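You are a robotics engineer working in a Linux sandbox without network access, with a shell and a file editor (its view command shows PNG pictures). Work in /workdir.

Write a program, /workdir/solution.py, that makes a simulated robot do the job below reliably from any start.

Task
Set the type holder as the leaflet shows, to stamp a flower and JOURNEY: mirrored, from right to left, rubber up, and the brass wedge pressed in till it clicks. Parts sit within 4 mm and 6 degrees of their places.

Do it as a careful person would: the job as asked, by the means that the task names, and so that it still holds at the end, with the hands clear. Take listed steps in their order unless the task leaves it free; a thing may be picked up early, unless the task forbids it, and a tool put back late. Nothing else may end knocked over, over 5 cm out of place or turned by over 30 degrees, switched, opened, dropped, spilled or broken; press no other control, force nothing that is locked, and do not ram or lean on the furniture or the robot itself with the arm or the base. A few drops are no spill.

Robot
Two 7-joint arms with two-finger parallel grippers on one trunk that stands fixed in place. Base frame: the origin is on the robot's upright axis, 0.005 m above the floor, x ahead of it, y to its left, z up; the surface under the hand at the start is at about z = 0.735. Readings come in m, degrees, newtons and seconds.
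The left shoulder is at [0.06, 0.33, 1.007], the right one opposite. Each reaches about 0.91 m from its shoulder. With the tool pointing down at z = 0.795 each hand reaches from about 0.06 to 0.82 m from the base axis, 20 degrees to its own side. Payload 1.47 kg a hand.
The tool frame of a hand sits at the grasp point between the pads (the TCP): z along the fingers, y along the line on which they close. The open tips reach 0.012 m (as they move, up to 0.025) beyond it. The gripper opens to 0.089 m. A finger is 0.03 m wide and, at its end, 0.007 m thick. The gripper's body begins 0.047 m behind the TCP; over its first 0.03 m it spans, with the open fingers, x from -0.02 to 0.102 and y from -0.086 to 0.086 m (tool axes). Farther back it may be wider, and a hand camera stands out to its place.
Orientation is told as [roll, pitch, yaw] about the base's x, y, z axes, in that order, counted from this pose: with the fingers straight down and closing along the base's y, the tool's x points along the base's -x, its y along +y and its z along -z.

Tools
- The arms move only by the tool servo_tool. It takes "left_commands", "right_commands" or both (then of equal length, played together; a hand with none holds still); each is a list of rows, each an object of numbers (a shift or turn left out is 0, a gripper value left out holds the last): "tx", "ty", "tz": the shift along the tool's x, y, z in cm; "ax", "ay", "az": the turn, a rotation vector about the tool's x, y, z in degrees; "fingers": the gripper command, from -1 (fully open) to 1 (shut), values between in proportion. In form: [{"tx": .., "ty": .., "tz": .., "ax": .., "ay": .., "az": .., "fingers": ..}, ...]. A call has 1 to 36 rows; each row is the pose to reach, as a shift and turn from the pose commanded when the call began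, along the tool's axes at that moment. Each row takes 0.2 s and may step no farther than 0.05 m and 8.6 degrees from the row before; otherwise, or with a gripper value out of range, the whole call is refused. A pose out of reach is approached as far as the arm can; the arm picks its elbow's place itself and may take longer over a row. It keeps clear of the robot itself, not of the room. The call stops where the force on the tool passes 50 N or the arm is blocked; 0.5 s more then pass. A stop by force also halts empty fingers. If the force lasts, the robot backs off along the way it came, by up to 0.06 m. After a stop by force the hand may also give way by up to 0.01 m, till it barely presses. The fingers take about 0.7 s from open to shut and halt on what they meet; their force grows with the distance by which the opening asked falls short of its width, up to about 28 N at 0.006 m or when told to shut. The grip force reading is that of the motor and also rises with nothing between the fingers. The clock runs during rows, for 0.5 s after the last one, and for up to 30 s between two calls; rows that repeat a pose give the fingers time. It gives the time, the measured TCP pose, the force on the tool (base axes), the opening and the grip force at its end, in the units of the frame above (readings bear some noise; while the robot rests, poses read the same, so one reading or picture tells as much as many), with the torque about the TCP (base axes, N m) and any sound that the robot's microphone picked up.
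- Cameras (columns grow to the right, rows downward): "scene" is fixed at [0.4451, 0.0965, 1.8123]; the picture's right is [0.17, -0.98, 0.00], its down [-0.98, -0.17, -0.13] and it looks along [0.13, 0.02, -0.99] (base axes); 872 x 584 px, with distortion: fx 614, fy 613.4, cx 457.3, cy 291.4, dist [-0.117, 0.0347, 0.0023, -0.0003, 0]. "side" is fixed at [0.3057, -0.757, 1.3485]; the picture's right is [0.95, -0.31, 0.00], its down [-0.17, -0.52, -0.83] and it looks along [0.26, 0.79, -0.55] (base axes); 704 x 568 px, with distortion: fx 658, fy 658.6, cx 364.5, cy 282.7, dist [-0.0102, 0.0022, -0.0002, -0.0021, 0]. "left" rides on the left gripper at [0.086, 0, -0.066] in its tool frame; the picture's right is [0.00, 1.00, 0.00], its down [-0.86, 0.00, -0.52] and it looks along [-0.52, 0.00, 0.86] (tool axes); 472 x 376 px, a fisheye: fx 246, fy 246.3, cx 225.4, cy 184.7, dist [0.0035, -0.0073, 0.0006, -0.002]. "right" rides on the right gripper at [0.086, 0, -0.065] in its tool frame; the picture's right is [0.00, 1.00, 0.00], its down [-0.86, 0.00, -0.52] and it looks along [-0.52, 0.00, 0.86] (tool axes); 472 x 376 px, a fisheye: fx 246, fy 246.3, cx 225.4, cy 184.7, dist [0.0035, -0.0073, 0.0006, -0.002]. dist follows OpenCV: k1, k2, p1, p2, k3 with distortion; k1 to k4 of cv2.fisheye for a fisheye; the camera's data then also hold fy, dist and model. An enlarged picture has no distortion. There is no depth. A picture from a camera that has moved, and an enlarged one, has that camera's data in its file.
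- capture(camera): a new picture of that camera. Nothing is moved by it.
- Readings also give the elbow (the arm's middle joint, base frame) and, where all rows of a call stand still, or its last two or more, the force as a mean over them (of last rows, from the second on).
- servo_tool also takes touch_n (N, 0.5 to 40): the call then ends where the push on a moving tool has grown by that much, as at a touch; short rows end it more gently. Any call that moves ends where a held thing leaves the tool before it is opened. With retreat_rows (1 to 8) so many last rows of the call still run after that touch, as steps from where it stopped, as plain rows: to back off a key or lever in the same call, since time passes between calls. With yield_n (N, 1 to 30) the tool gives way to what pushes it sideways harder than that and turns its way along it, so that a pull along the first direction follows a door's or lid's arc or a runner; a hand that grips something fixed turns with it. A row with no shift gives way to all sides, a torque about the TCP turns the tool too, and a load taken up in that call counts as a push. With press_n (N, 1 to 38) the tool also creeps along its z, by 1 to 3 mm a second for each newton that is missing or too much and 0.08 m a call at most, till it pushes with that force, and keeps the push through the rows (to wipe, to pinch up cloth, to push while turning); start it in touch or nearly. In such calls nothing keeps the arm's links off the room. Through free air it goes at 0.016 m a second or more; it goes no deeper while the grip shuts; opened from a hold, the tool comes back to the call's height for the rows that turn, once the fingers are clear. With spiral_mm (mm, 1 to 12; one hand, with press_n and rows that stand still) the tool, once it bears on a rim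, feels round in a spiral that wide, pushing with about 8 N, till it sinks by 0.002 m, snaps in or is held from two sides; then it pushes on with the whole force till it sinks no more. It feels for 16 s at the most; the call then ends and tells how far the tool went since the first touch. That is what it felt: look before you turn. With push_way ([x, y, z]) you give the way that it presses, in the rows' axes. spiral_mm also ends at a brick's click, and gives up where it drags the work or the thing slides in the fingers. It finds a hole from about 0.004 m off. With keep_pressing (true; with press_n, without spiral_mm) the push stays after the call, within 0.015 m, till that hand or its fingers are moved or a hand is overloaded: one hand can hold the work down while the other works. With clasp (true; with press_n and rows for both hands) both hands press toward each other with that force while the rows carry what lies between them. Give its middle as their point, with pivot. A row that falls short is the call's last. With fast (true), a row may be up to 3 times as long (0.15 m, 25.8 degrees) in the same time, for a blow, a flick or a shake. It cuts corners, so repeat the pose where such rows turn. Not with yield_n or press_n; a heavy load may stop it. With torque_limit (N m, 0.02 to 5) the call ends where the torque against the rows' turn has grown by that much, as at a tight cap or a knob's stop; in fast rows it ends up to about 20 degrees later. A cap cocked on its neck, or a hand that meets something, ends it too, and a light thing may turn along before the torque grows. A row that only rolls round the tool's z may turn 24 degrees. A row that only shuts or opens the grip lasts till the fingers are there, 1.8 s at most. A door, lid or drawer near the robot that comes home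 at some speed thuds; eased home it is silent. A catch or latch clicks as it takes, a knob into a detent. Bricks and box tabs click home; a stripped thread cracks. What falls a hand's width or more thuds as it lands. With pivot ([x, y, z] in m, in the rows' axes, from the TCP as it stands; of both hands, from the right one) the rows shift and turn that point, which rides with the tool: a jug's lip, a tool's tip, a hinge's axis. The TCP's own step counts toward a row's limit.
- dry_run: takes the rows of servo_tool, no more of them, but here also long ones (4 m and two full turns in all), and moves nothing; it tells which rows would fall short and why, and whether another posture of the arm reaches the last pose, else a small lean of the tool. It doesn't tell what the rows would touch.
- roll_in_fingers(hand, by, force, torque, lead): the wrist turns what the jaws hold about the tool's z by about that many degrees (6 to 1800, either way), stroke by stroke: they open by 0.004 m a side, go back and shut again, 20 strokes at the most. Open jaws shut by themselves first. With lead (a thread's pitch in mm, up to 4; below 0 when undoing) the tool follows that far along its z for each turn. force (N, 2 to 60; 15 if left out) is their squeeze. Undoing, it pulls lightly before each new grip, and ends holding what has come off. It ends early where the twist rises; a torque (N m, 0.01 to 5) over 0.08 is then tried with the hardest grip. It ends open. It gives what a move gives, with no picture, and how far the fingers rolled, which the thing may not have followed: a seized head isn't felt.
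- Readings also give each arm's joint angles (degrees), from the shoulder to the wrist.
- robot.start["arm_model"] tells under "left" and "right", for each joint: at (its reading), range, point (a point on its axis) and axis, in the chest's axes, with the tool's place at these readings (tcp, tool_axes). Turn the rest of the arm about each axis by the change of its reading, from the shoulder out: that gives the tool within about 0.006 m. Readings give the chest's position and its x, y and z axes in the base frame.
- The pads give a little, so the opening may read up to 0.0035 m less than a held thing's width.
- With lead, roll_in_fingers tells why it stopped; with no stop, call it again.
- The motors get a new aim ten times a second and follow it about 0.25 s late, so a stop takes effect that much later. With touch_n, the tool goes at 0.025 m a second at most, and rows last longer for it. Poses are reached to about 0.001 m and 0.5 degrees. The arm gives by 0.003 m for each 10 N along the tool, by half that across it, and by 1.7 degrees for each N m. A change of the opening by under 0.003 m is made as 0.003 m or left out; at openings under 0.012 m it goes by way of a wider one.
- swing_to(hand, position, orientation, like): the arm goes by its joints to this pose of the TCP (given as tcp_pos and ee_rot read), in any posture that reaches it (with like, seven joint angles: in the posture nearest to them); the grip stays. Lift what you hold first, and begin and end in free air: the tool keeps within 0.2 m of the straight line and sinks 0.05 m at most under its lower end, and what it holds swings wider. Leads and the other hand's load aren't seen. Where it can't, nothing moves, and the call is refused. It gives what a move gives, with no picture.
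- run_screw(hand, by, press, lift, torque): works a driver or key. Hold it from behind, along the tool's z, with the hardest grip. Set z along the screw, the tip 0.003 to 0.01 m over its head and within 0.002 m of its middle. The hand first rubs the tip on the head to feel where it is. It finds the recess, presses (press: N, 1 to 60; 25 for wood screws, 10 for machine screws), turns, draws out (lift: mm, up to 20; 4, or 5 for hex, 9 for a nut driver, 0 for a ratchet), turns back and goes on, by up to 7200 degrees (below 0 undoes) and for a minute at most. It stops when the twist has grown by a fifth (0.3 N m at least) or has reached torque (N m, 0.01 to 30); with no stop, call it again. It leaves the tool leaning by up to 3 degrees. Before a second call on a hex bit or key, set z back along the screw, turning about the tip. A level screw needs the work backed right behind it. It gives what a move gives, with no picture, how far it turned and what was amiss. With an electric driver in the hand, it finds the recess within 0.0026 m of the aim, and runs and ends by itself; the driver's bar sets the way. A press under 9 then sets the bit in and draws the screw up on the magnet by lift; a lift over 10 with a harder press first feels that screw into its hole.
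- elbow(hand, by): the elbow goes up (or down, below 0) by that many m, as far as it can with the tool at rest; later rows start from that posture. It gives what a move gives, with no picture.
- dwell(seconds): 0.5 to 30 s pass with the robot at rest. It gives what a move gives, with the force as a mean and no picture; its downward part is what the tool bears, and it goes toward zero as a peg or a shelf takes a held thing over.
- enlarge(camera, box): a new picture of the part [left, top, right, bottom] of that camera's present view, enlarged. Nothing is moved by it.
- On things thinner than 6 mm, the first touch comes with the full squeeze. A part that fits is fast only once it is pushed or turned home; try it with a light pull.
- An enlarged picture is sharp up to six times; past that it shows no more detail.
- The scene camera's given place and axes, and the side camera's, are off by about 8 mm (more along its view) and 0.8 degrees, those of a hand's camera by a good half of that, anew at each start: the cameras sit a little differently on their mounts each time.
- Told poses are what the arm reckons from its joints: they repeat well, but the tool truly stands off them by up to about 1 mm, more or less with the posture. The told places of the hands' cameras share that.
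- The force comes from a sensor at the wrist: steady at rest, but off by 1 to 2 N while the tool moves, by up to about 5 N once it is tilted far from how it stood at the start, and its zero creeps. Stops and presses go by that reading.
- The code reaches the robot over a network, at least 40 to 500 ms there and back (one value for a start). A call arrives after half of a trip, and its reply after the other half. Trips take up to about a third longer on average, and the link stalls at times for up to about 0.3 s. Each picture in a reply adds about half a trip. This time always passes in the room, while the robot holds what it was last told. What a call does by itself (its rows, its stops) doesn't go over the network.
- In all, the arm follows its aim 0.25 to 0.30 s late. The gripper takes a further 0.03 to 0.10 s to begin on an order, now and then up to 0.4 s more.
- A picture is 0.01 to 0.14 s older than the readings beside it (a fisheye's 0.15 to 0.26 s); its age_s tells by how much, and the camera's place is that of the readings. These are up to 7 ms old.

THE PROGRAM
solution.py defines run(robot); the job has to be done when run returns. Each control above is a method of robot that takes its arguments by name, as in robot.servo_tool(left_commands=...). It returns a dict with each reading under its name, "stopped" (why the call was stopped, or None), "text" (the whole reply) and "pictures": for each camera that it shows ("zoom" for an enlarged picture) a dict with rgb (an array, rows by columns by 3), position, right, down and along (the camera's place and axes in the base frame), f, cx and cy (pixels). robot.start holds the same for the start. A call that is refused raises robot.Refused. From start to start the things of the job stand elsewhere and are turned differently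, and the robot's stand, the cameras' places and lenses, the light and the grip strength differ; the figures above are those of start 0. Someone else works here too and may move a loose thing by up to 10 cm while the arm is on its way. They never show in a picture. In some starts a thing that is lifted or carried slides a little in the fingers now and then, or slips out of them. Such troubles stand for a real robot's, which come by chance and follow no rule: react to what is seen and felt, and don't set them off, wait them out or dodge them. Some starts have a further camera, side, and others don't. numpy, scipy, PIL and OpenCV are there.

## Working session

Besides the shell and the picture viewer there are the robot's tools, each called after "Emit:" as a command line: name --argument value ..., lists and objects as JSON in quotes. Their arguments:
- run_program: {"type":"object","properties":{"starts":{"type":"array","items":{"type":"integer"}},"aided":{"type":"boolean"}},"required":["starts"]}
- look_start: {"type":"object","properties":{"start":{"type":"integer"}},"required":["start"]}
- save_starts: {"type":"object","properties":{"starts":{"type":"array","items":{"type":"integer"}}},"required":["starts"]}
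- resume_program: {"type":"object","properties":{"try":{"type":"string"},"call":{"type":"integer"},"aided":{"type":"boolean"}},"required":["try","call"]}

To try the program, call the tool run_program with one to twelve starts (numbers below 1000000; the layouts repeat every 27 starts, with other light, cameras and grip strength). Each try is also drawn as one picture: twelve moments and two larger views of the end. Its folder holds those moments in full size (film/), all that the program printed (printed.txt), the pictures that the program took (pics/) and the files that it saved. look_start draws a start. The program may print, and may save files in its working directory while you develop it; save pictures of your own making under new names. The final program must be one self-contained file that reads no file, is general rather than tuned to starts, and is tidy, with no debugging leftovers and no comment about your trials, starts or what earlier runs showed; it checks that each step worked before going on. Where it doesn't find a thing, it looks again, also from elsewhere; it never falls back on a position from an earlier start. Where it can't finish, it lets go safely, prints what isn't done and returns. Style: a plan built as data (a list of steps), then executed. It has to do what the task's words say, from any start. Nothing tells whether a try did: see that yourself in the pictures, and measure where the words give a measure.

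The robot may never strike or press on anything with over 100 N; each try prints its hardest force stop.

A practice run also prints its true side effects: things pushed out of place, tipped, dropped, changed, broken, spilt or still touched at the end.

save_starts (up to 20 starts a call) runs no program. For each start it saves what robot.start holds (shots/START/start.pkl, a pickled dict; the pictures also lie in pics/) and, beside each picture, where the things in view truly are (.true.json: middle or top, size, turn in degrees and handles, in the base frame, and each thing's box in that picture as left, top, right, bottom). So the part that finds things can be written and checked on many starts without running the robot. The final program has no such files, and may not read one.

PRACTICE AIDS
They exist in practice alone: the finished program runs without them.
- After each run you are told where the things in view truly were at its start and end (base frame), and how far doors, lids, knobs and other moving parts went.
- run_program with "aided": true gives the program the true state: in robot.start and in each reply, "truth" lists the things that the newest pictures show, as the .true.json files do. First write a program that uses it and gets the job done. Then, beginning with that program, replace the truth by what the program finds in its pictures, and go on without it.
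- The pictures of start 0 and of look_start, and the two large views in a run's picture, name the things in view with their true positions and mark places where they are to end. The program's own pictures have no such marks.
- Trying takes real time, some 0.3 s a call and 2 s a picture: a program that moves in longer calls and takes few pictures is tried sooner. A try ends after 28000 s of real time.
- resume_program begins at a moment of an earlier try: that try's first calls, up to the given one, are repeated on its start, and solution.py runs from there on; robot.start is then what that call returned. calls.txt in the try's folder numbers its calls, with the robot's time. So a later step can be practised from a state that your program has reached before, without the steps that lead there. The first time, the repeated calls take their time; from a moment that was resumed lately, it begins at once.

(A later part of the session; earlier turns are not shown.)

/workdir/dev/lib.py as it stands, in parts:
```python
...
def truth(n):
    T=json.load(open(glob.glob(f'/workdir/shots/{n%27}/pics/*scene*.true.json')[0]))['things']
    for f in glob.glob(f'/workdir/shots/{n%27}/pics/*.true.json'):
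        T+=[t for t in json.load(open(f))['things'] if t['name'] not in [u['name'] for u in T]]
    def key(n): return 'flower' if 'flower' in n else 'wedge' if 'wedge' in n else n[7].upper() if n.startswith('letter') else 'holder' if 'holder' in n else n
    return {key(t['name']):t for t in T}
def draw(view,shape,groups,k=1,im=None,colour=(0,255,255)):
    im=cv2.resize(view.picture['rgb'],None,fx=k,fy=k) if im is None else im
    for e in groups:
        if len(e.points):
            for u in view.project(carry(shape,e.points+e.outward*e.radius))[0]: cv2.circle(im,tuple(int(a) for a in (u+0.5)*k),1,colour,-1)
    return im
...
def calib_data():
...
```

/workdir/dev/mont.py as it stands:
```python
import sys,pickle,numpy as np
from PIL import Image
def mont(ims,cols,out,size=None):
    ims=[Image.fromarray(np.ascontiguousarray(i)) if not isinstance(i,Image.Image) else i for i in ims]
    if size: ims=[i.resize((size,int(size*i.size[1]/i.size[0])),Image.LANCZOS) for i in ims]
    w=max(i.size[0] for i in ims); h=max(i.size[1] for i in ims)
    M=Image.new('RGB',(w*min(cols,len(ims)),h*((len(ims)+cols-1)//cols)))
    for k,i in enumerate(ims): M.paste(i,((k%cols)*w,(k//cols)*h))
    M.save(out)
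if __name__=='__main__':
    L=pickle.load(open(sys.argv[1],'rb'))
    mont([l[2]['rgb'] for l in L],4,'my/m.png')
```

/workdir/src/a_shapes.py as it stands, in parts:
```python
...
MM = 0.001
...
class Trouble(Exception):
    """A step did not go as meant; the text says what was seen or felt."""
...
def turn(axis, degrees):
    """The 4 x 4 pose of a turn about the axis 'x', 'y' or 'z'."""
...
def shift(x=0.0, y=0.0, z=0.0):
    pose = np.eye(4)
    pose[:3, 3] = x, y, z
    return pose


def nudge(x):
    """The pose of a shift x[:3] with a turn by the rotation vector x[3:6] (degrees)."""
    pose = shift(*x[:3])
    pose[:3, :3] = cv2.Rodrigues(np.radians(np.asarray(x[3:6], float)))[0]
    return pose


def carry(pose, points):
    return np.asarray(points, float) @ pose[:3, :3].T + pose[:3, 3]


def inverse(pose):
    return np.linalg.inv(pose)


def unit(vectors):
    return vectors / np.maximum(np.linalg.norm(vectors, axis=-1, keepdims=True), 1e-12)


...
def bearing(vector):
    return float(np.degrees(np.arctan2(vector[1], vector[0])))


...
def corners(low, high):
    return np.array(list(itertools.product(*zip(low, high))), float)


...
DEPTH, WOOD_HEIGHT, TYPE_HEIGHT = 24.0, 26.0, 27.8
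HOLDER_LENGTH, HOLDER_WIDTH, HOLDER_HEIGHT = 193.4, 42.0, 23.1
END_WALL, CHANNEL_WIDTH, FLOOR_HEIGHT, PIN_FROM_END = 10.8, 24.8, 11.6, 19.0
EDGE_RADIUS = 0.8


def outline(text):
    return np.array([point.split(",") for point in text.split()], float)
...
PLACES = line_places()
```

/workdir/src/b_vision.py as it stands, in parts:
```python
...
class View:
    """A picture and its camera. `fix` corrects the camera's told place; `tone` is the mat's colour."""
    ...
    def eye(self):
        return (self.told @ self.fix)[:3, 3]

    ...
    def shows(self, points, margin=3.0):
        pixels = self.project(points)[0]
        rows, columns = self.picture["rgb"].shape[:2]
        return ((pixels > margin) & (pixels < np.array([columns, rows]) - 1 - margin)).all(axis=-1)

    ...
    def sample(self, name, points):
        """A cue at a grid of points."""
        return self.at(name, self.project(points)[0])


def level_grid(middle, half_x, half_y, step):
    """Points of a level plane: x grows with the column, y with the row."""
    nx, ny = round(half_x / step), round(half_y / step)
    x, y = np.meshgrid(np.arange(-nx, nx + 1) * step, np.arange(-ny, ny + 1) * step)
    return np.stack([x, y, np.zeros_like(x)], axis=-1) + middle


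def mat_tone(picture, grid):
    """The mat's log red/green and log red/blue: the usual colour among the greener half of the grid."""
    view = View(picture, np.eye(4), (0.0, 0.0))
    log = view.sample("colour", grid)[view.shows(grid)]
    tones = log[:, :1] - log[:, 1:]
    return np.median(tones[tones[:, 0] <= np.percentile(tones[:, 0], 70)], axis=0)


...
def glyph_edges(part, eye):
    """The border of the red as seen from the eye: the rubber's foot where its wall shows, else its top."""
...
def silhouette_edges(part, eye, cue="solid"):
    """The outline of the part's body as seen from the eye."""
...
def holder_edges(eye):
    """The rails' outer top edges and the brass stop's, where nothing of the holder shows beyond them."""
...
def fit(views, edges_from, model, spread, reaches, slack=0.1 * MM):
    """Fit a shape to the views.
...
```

View /workdir/my/m.png

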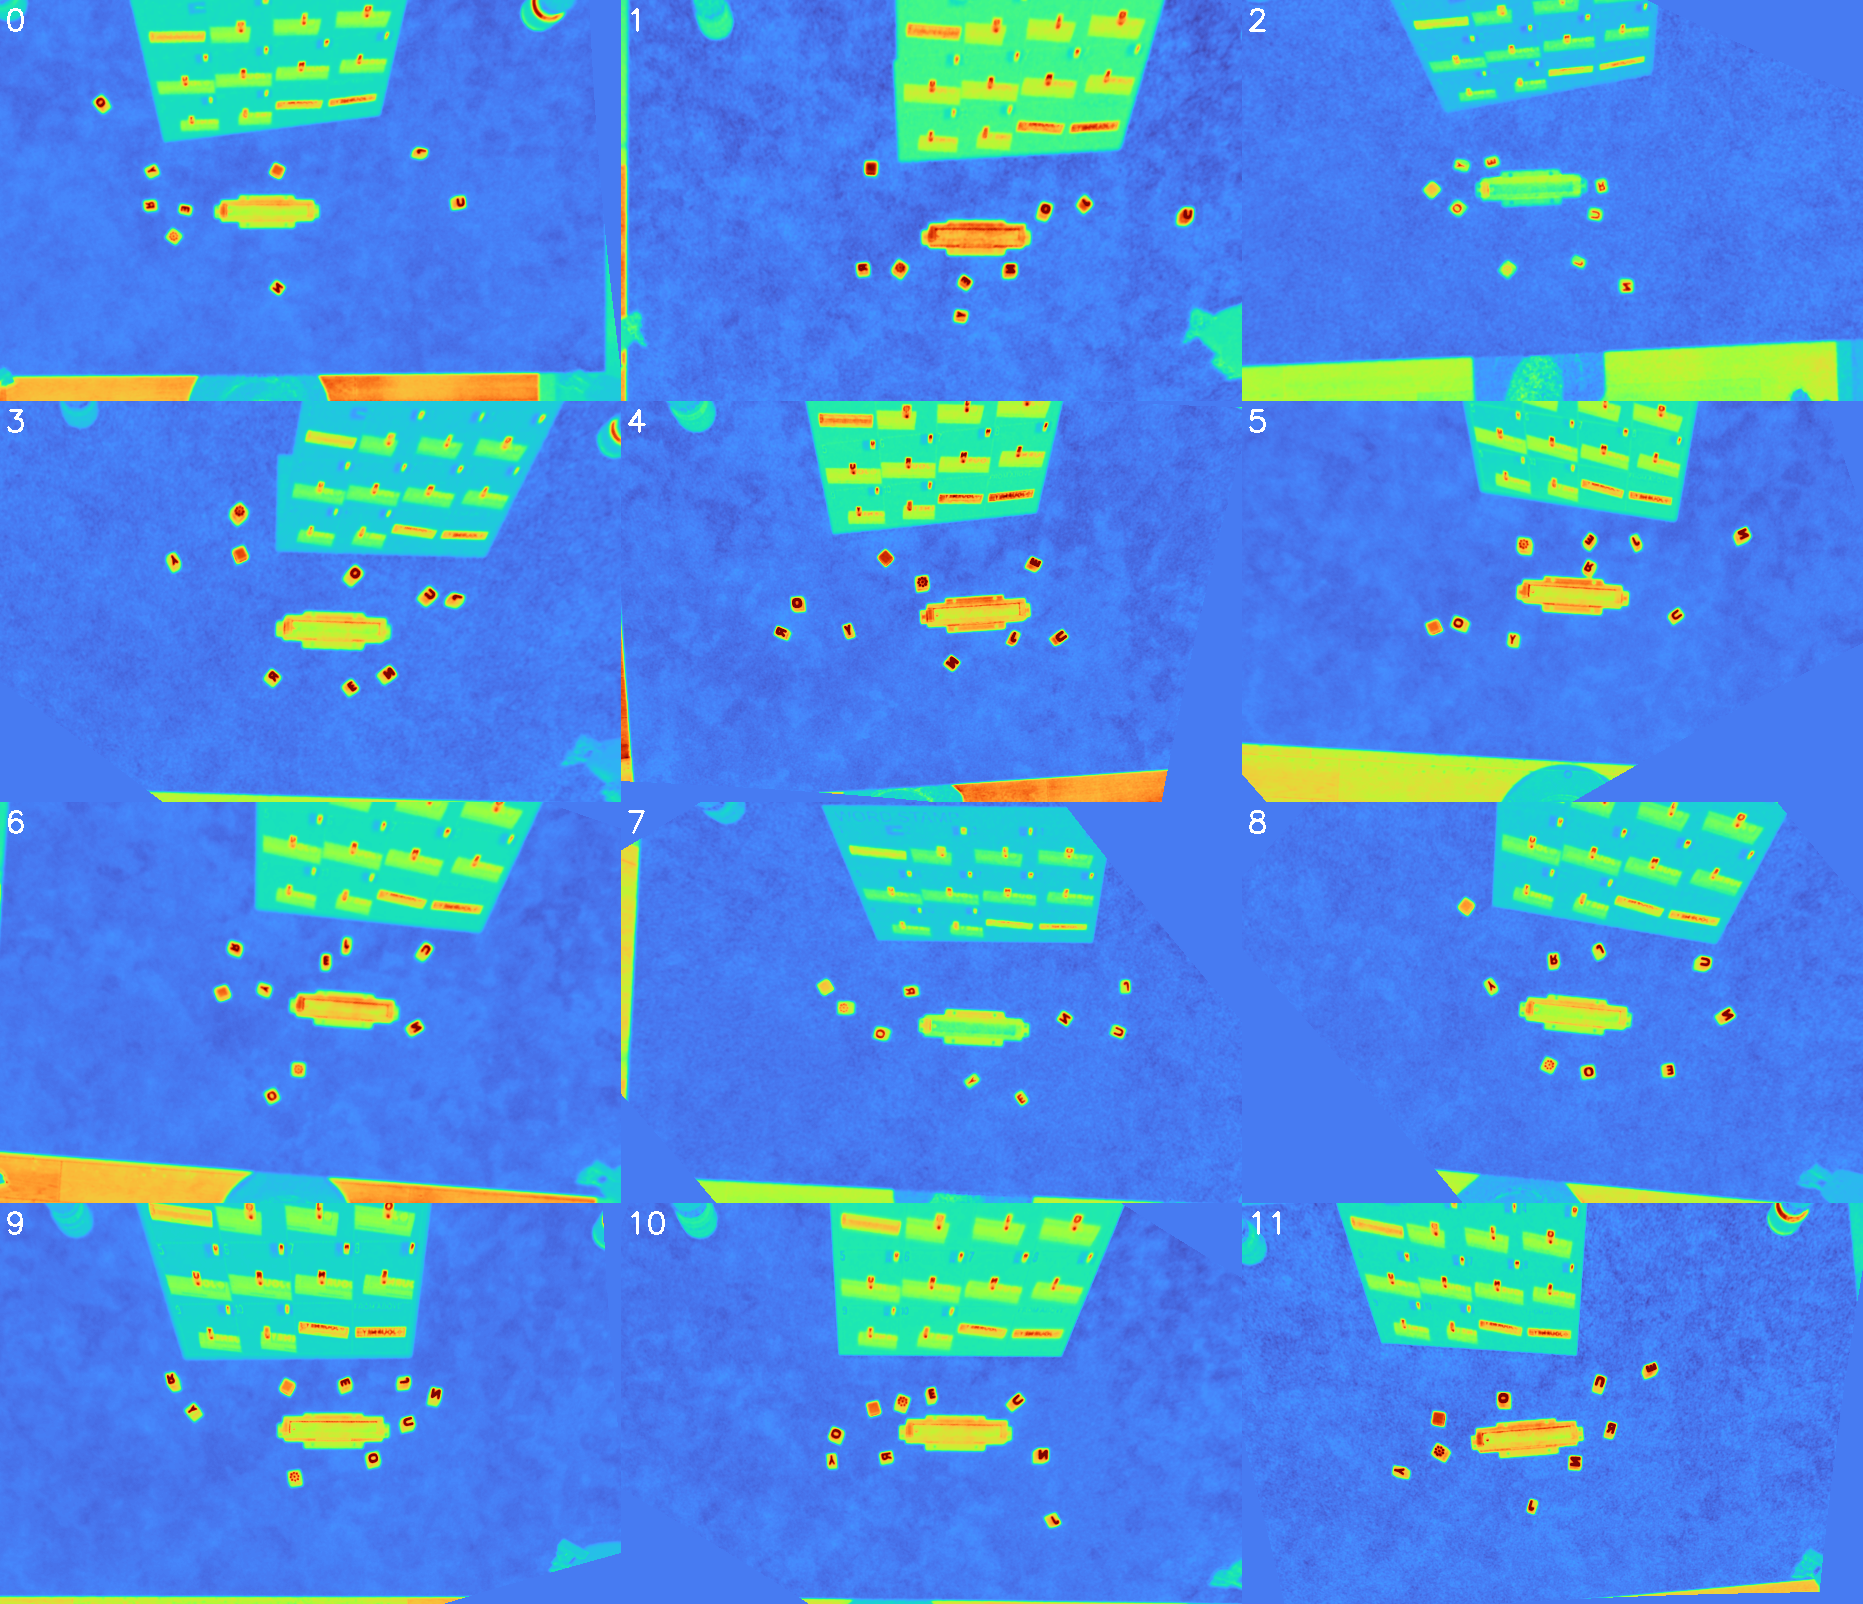

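```bash
cd /workdir && cat > src/c_finding.py <<'E'
# ------------------------------------------------------------------------------------------------
# Finding things
# ------------------------------------------------------------------------------------------------

def best_match(image, template):
    """The best correlation, and its offset in pixels from the image's middle."""
    scores = cv2.matchTemplate(image, template, cv2.TM_CCOEFF_NORMED)
    _, score, _, place = cv2.minMaxLoc(scores)
    return score, np.array(place) - (np.array(scores.shape[::-1]) - 1) / 2


def paint(canvas, polygons, value):
    """Fill polygons given in pixels from the canvas's middle."""
    middle = (np.array(canvas.shape[::-1]) - 1) / 2
    return cv2.fillPoly(canvas, [np.round((p + middle) * 16).astype(np.int32) for p in polygons], value, shift=4)


def hull(points):
    return cv2.convexHull(np.float32(points))[:, 0]


def cast(points, eye, z):
    """Where the lines of sight through the points meet the level z (x and y)."""
    return eye[:2] + (points - eye)[:, :2] * (z - eye[2]) / (points - eye)[:, 2:]


def match_holder(view, middle, half_x, half_y, headings):
    """The pose at which the outline of the holder in its cleats best suits the picture."""
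    grid = level_grid(middle, half_x + 0.12, half_y + 0.12, 0.002)
    image = np.clip(view.sample("warm", grid), 0, 0.8) * view.shows(grid)
    matches = []
    for heading in headings:
        template = np.zeros((121, 121), np.float32)
        for length, width in CLEATED_OUTLINE:
            paint(template, [hull(corners([-length, -width], [length, width]) / 4 @ turn("z", -heading)[:2, :2])], 1)
        matches.append((*best_match(image, template), heading))
    score, offset, heading = max(matches, key=lambda match: match[0])
    if score < 0.6:
        raise Trouble("the type holder was not found")
    return shift(*(middle + [*(0.002 * offset), 0])) @ turn("z", heading)


def brass_end_first(view, pose):
    """The holder's pose, turned so that the end with the yellow stop is at -x."""
    def yellowness(end):
        log = view.sample("colour", carry(pose, level_grid([0.091 * end, 0, 0.012], 0.003, 0.006, MM)))
        return np.median(log[..., 1] - log[..., 2] + 0.5 * log[..., 1])
    return pose if yellowness(-1) > yellowness(1) else pose @ turn("z", 180)


def crossing(eyes, points):
    """The point nearest to all the lines from the eyes through the points."""
    across = [np.eye(3) - np.outer(way, way) for way in unit(np.array(points) - eyes)]
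    return np.linalg.solve(sum(across), sum(a @ eye for a, eye in zip(across, eyes)))


def leaflet_points(view, table):
    """Points on the leaflet, which leans back from its front edge, and on the gaps under its sides."""
    step, grid = 0.004, level_grid([0.8, 0.0, table], 0.32, 0.7, 0.004)
    light = view.sample("colour", grid).mean(axis=2)
    paper = (view.sample("warm", grid) > 0.25) | (light > np.percentile(light, 30) + 0.6)
    paper = cv2.morphologyEx(np.uint8(paper & view.shows(grid)), cv2.MORPH_OPEN, np.ones((13, 13), np.uint8))
    edges = []
    for contour in cv2.findContours(paper, cv2.RETR_EXTERNAL, cv2.CHAIN_APPROX_SIMPLE)[0]:
        polygon = cv2.approxPolyDP(contour, 2.5, True)[:, 0] * step + grid[0, 0, :2]
        edges += [(a, b) for a, b in zip(polygon, np.roll(polygon, -1, axis=0))
                  if 0.25 < b[1] - a[1] < 0.6 and abs(b[0] - a[0]) < 0.2]
    if not edges:
        return np.zeros((0, 3))
    a, b = min(edges, key=lambda edge: edge[0][0] + edge[1][0])
    length, heights = np.linalg.norm(b - a) / 2 + 0.01, np.arange(0, 0.3, 0.012)
    face = [(x, -LEAFLET_LEAN * z, z) for x in np.arange(-length, length, 0.012) for z in heights]
    sides = [(x, -y, z) for x in (-length, length) for z in heights for y in np.arange(LEAFLET_LEAN * z, 0.2, 0.012)]
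    return carry(shift(*(a + b) / 2, table) @ turn("z", bearing(b - a)), face + sides)


@dataclass
class Sighting:
    part: Part
    pose: np.ndarray
    quality: float


@dataclass
class Bench:
    """What is known of the table: its height, the kit's size against nominal, and where things are."""
    table: float
    scale: float = 1.0
    holder: np.ndarray = None
    leaflet: np.ndarray = None
    poses: dict = field(default_factory=dict)

    @property
    def mm(self):
        return self.scale * MM

    def shape(self, pose):
        return pose @ np.diag([self.mm, self.mm, self.mm, 1.0])

    def middle(self, part, pose):
        return carry(self.shape(pose), part.middle)

    def box(self, part, pose, margin=0.0):
        half = part.size / 2 + margin / self.mm
        return carry(self.shape(pose), corners(part.middle - half, part.middle + half))

    def resting(self, part, face, where, heading):
        """The pose of the part lying on the table on that face, its middle over `where`."""
        height = np.abs(face[2, :3]) @ part.size / 2 * self.mm
        return shift(where[0], where[1], self.table + height) @ turn("z", heading) @ face @ shift(*-part.middle * self.mm)

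    def place(self, part):
        return self.holder @ shift(PLACES[part.name] * self.mm, 0, FLOOR_HEIGHT * self.mm)

    def holder_box(self, margin):
        half = np.array([HOLDER_LENGTH, HOLDER_WIDTH]) / 2 + margin / self.mm
        return carry(self.shape(self.holder), corners([*-half, 0], [*half, HOLDER_HEIGHT]))

    def match(self, part, view, near, faces, reach):
        """Rough poses of a part lying within `reach` of a point: the best one for each face."""
        level = self.table + 0.014
        middle = np.array([near[0], near[1], level])
        image = view.sample("red", level_grid(middle, reach + 0.028, reach + 0.028, MM))
        matches = []
        for face in faces:
            tried = []
            for heading in range(0, 360, 10):
                pose = self.resting(part, face, near, heading)
                shape, template = self.shape(pose), np.zeros((57, 57), np.float32)
                flat = lambda points: (cast(carry(shape, points), view.eye, level) - middle[:2]) / MM
                paint(template, [hull(flat(part.body))], 0.45)
                if part.glyph and unit(view.eye - middle) @ pose[:3, 2] > 0.1:
                    paint(template, [flat(np.insert(line, 2, TYPE_HEIGHT - 1, axis=1)) for line in part.glyph], 1.0)
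                score, offset = best_match(image, cv2.GaussianBlur(template, (0, 0), 0.7))
                tried.append(Sighting(part, shift(*offset * MM) @ pose, score))
            matches.append(max(tried, key=lambda sighting: sighting.quality))
        return matches

    def refine(self, part, views, pose, lift=0.3 * MM):
        """Fit a resting part's place and heading to the views; `lift` is the doubt about its height."""
        pivot = shift(*self.middle(part, pose))
        moved = lambda x: pivot @ nudge([*x[:3], 0, 0, x[3]]) @ inverse(pivot) @ pose
        x, share = fit(views, lambda eye: [silhouette_edges(part, eye)] + [glyph_edges(part, eye)] * bool(part.glyph),
                       lambda x: self.shape(moved(x)), [3 * MM, 3 * MM, lift, 6], np.array([2, 1.2, 0.7, 0.5]) * MM,
                       slack=0.15 * MM)
        return Sighting(part, moved(x), share)


E
python3 - <<'E'
s=open('/workdir/src/a_shapes.py').read()
s=s.replace("EDGE_RADIUS = 0.8\n","""EDGE_RADIUS = 0.8
CLEATED_OUTLINE = [(HOLDER_LENGTH, HOLDER_WIDTH), (110.0, 65.0), (215.0, 24.0)]   # overlaid rectangles
LEAFLET_LEAN = 0.6   # how far the leaflet stands back for each unit of its height, at the least
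""")
open('/workdir/src/a_shapes.py','w').write(s)
E
cat > dev/t1.py <<'E'
exec(open('/workdir/dev/lib.py').read())
D=calib_data(); out={}; ims=[]
for n,d in D.items():
    t=time.time(); T=truth(n)
    tone=mat_tone(d['scene'],level_grid([0.55,-0.05,0.745],0.2,0.35,0.004))
    sv=View(d['scene'],np.eye(4),tone)
    H=match_holder(sv,np.array([0.58,-0.05,0.745]),0.2,0.35,range(-180,0,3))
    H=brass_end_first(sv,H); t1=time.time()-t
    line=f"{n} {H[:3,3]} {bearing(H[:3,0]):.0f} {T.get('holder',{}).get('centre')} {T.get('holder',{}).get('yaw')} {t1:.1f}s"
    print(line)
    res={}
    for hand in ('right','left'):
        pics=d[hand]; fix=np.eye(4)
        tones=[mat_tone(p,level_grid(H[:3,3],0.12,0.15,0.004)) for p in pics]
        views=[View(p,fix,t) for p,t in zip(pics,tones)]
        h0=bearing(H[:3,0])
        M=[match_holder(v,H[:3,3],0.05,0.05,h0+np.arange(-4,5,2)) for v in views]
        X=crossing([v.eye for v in views],[m[:3,3] for m in M]); head=np.mean([bearing(m[:3,0]) for m in M])
        base=shift(*(X-[0,0,0.010]))@turn('z',head)
        def model(x):
            fix[:]=nudge(x[5:]); s=(1+x[4])*MM
            return base@nudge([*x[:3],0,0,x[3]])@np.diag([s,s,s,1])
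        x,share=fit(views,holder_edges,model,[5e-3]*3+[2,0.03]+[5e-3]*3+[0.5]*3,np.array([6,4,2.5,1.5,1,0.7])*MM,slack=0.25*MM)
        sh=model(x)
        print('   ',hand,np.round(sh[:3,3],4),round(bearing(sh[:3,0]),2),'dz',round(x[2]*1e3,1),'s',round(1+x[4],4),np.round(x[5:8]*1e3,1),np.round(x[8:],2),round(share,2),np.round(np.mean(tones,0),2),np.round(np.std(tones,0),2))
        res[hand]=(sh.copy(),fix.copy(),tones)
        if n in (2,8) and hand=='right': ims+=[draw(v,sh,holder_edges(carry(inverse(sh),v.eye))) for v in views]
    out[n]=res
pickle.dump(out,open('my/calib.pkl','wb'))
mont(ims,4,'my/m.png')
E
python3 dev/t1.py
```

```text
0 [0.598 0.036 0.745] -90 [0.595, 0.024, 0.746] -89.0 0.1s
    right [0.5936 0.0175 0.7483] -89.13 dz 0.3 s 1.0176 [ -1.1   1.1 -13.6] [ 0.    0.03 -0.22] 0.37 [-0.21 -0.13] [0. 0.]
    left [0.5944 0.0243 0.7353] -89.48 dz -10.9 s 0.9679 [ 0.  -4.5  5.4] [ 0.45  0.12 -0.02] 0.93 [-0.14 -0.01] [0.01 0.  ]
1 [ 0.546 -0.14   0.745] -90 [0.537, -0.132, 0.753] -91.0 0.1s
    right [ 0.5375 -0.1332  0.7417] -91.8 dz 2.1 s 1.008 [ 4.1 -1.   8.6] [-0.11 -0.71  0.22] 0.62 [-0.18 -0.06] [0. 0.]
    left [ 0.5369 -0.1318  0.7426] -90.39 dz 7.9 s 0.9813 [2.5 2.4 1.1] [-0.15  0.39 -0.56] 0.92 [-0.19 -0.08] [0.01 0.  ]
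2 [ 0.646 -0.006  0.745] -87 [0.623, -0.018, 0.756] -87.0 0.1s
    right [ 0.6236 -0.0185  0.748 ] -86.16 dz -7.9 s 0.9905 [ 0.  -4.7  2.8] [-0.21  0.01 -0.53] 0.57 [-0.14  0.19] [0. 0.]
    left [ 0.623  -0.0174  0.7448] -87.85 dz 10.5 s 0.9923 [1.  0.4 6.6] [-0.26 -0.03  0.88] 0.89 [-0.17  0.14] [0.01 0.  ]
3 [ 0.564 -0.098  0.745] -93 [0.571, -0.11, 0.76] -92.0 0.1s
    right [ 0.5706 -0.1109  0.7482] -92.31 dz 0.7 s 1.0102 [-3.7  0.3 -5.2] [ 0.09 -0.13  0.39] 0.79 [-0.17 -0.  ] [0. 0.]
    left [ 0.5719 -0.1202  0.7435] -92.95 dz 10.5 s 0.9426 [0.3 3.3 2. ] [ 0.41 -0.15  0.27] 0.48 [-0.11  0.03] [0. 0.]
4 [ 0.596 -0.136  0.745] -87 [0.58, -0.145, 0.754] -86.0 0.1s
    right [ 0.5799 -0.1479  0.7498] -86.03 dz -2.3 s 1.0297 [ 4.3  5.  -3.7] [ 0.33 -0.39 -0.42] 0.39 [-0.25 -0.07] [0.01 0.  ]
    left [ 0.5804 -0.1457  0.7441] -86.54 dz 7.6 s 0.9718 [-1.6 -0.8  4.8] [-0.15  0.19 -0.03] 0.89 [-0.21 -0.  ] [0.01 0.  ]
5 [ 0.634 -0.09   0.745] -93 None None 0.1s
    right [ 0.6137 -0.1037  0.7315] -93.9 dz -9.7 s 1.0695 [-1.3  0.5 13.7] [ 0.13  0.28 -0.07] 0.51 [-0.14  0.05] [0. 0.]
    left [ 0.6153 -0.0968  0.7443] -92.77 dz 2.6 s 1.0026 [2.9 1.5 2.3] [-0.2  -0.87 -1.41] 0.56 [-0.15  0.04] [0.01 0.  ]
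6 [ 0.608 -0.118  0.745] -93 [0.602, -0.111, 0.746] -95.0 0.1s
    right [ 0.6023 -0.111   0.7345] -94.82 dz -3.6 s 0.9932 [ 0.4 -2.4 -5.2] [-0.24  0.58  0.41] 0.89 [-0.17 -0.02] [0.01 0.  ]
    left [ 0.6023 -0.1113  0.7352] -94.43 dz -0.5 s 0.9767 [ 2.3 -1.1  6.1] [ 0.34  0.21 -0.07] 0.84 [-0.19 -0.03] [0.01 0.  ]
7 [ 0.57  -0.136  0.745] -93 [0.578, -0.132, 0.744] -93.0 0.1s
    right [ 0.5782 -0.1333  0.7322] -93.13 dz -7.8 s 1.0347 [ 1.7 -2.1 -7.3] [ 0.38 -0.13 -0.13] 0.85 [-0.11  0.11] [0. 0.]
    left [ 0.5772 -0.1314  0.733 ] -93.14 dz 1.2 s 0.9853 [-1.1 -0.7  3.7] [0.03 0.2  0.55] 0.83 [-0.15  0.04] [0. 0.]
8 [ 0.596 -0.098  0.745] -96 [0.593, -0.115, 0.76] -96.0 0.1s
    right [ 0.5923 -0.1151  0.7481] -96.26 dz -6.9 s 1.0191 [ 2.5 -1.5 -6.5] [0.4  0.23 0.35] 0.84 [-0.17 -0.02] [0. 0.]
    left [ 0.5924 -0.115   0.7491] -96.11 dz 7.2 s 1.0042 [ 0.2  3.  -6.3] [-0.   -0.82  0.03] 0.86 [-0.16  0.02] [0. 0.]
9 [ 0.566 -0.096  0.745] -90 [0.579, -0.103, 0.758] -90.0 0.1s
    right [ 0.5885 -0.1252  0.7286] -90.47 dz -4.5 s 0.9526 [ 2.5 -6.4 10.6] [-0.23 -0.33  0.33] 0.5 [-0.21  0.07] [0. 0.]
    left [ 0.5795 -0.1022  0.7466] -89.89 dz 0.4 s 1.0095 [-0.5  1.6 -8.7] [ 0.5  -0.43 -0.19] 0.9 [-0.24  0.05] [0. 0.]
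10 [ 0.562 -0.096  0.745] -90 [0.574, -0.097, 0.754] -91.0 0.1s
    right [ 0.574  -0.0965  0.7411] -90.99 dz -8.5 s 1.031 [-0.2 -4.3 -2.2] [-0.52 -0.38 -0.09] 0.91 [-0.31 -0.18] [0. 0.]
    left [ 0.5746 -0.0961  0.742 ] -91.02 dz 13.1 s 1.0059 [ 2.6  4.7 -0.3] [ 0.03 -0.12  0.11] 0.94 [-0.28 -0.13] [0. 0.]
11 [0.552 0.    0.745] -87 [0.558, -0.02, 0.743] -85.0 0.1s
    right [ 0.5583 -0.0201  0.7321] -85.37 dz -3.3 s 1.0158 [-0.4 -0.9 -2.5] [ 0.13 -0.3  -0.09] 0.89 [-0.19 -0.19] [0. 0.]
    left [ 0.5587 -0.0189  0.7308] -85.0 dz -1.0 s 1.0024 [-2.4 -3.4  5.9] [-0.15  0.46  0.15] 0.83 [-0.17 -0.16] [0.01 0.  ]
12 [ 0.566 -0.004  0.745] -93 [0.57, 0.002, 0.743] -90.0 0.1s
    right [0.571  0.0119 0.7335] -90.45 dz 11.1 s 0.9445 [-4.3  4.7 -5.9] [ 0.62  1.   -0.03] 0.46 [-0.28 -0.13] [0. 0.]
    left [0.5696 0.0023 0.7314] -90.01 dz 8.1 s 1.0566 [-1.3  2.1  1.8] [-0.09  0.32 -0.59] 0.86 [-0.28 -0.12] [0.01 0.  ]
13 [ 0.58  -0.096  0.745] -84 [0.596, -0.086, 0.747] -84.0 0.1s
    right [ 0.5961 -0.0866  0.7356] -84.64 dz -1.2 s 1.0059 [-1.3 -0.5 -2. ] [ 0.07 -0.33  0.09] 0.93 [-0.28 -0.05] [0. 0.]
    left [ 0.5969 -0.087   0.7355] -84.3 dz -1.6 s 1.0159 [-2.2 -0.1 -9.7] [-0.02 -0.18 -0.12] 0.88 [-0.25 -0.01] [0.01 0.  ]
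```

View /workdir/my/m.png

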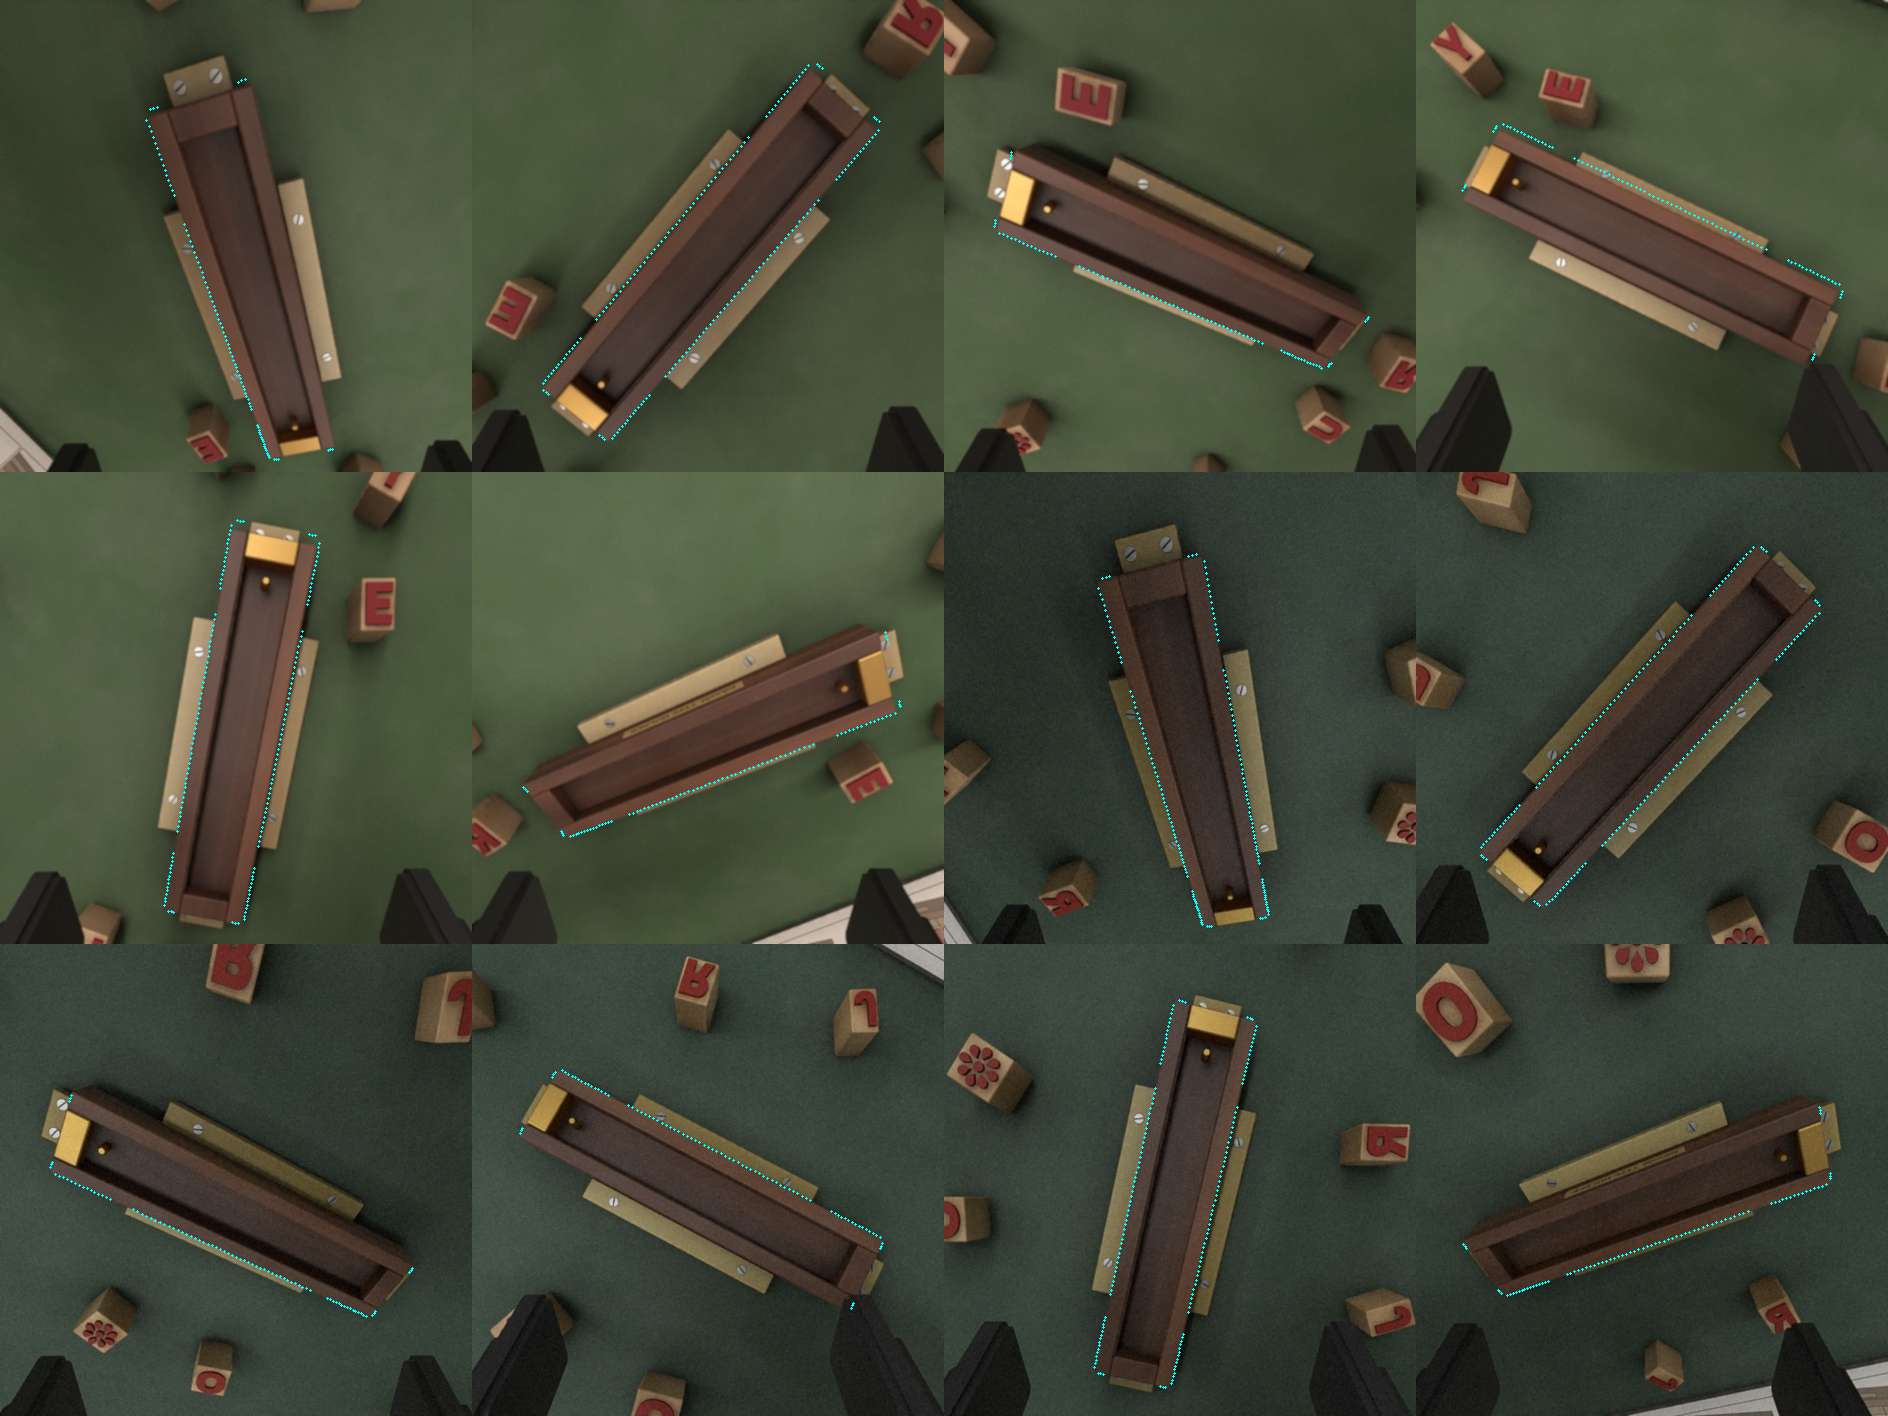

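```bash
cd /workdir && cat > dev/t2.py <<'E'
exec(open('/workdir/dev/lib.py').read())
D=calib_data(); C=pickle.load(open('my/calib.pkl','rb')); ims=[]
for n,hand,k in ((10,'left',0),(10,'left',2),(10,'left',3),(13,'right',5),(13,'right',1)):
    sh,fix,tones=C[n][hand]; v=View(D[n][hand][k],fix,tones[k])
    for z in (6,):
        g=level_grid([0,0,z],125,40,1/6)
        im=np.uint8(np.clip(np.exp(v.sample('colour',carry(sh,g)))*1.5,0,255))
        for x in range(-120,121,10): cv2.line(im,((x+125)*6,0),((x+125)*6,12),(255,255,0))
        for lo,hi in (((-55,21.3),(55,32.5)),((-55,-32.5),(55,-21.3)),((97,-12),(108,12)),((-108,-12),(-97,12))):
            cv2.rectangle(im,(int((lo[0]+125)*6),int((lo[1]+40)*6)),(int((hi[0]+125)*6),int((hi[1]+40)*6)),(0,255,255))
        ims.append(im)
mont(ims[:4],1,'my/m.png',1200)
E
python3 dev/t2.py
```

```text
(no output)
```

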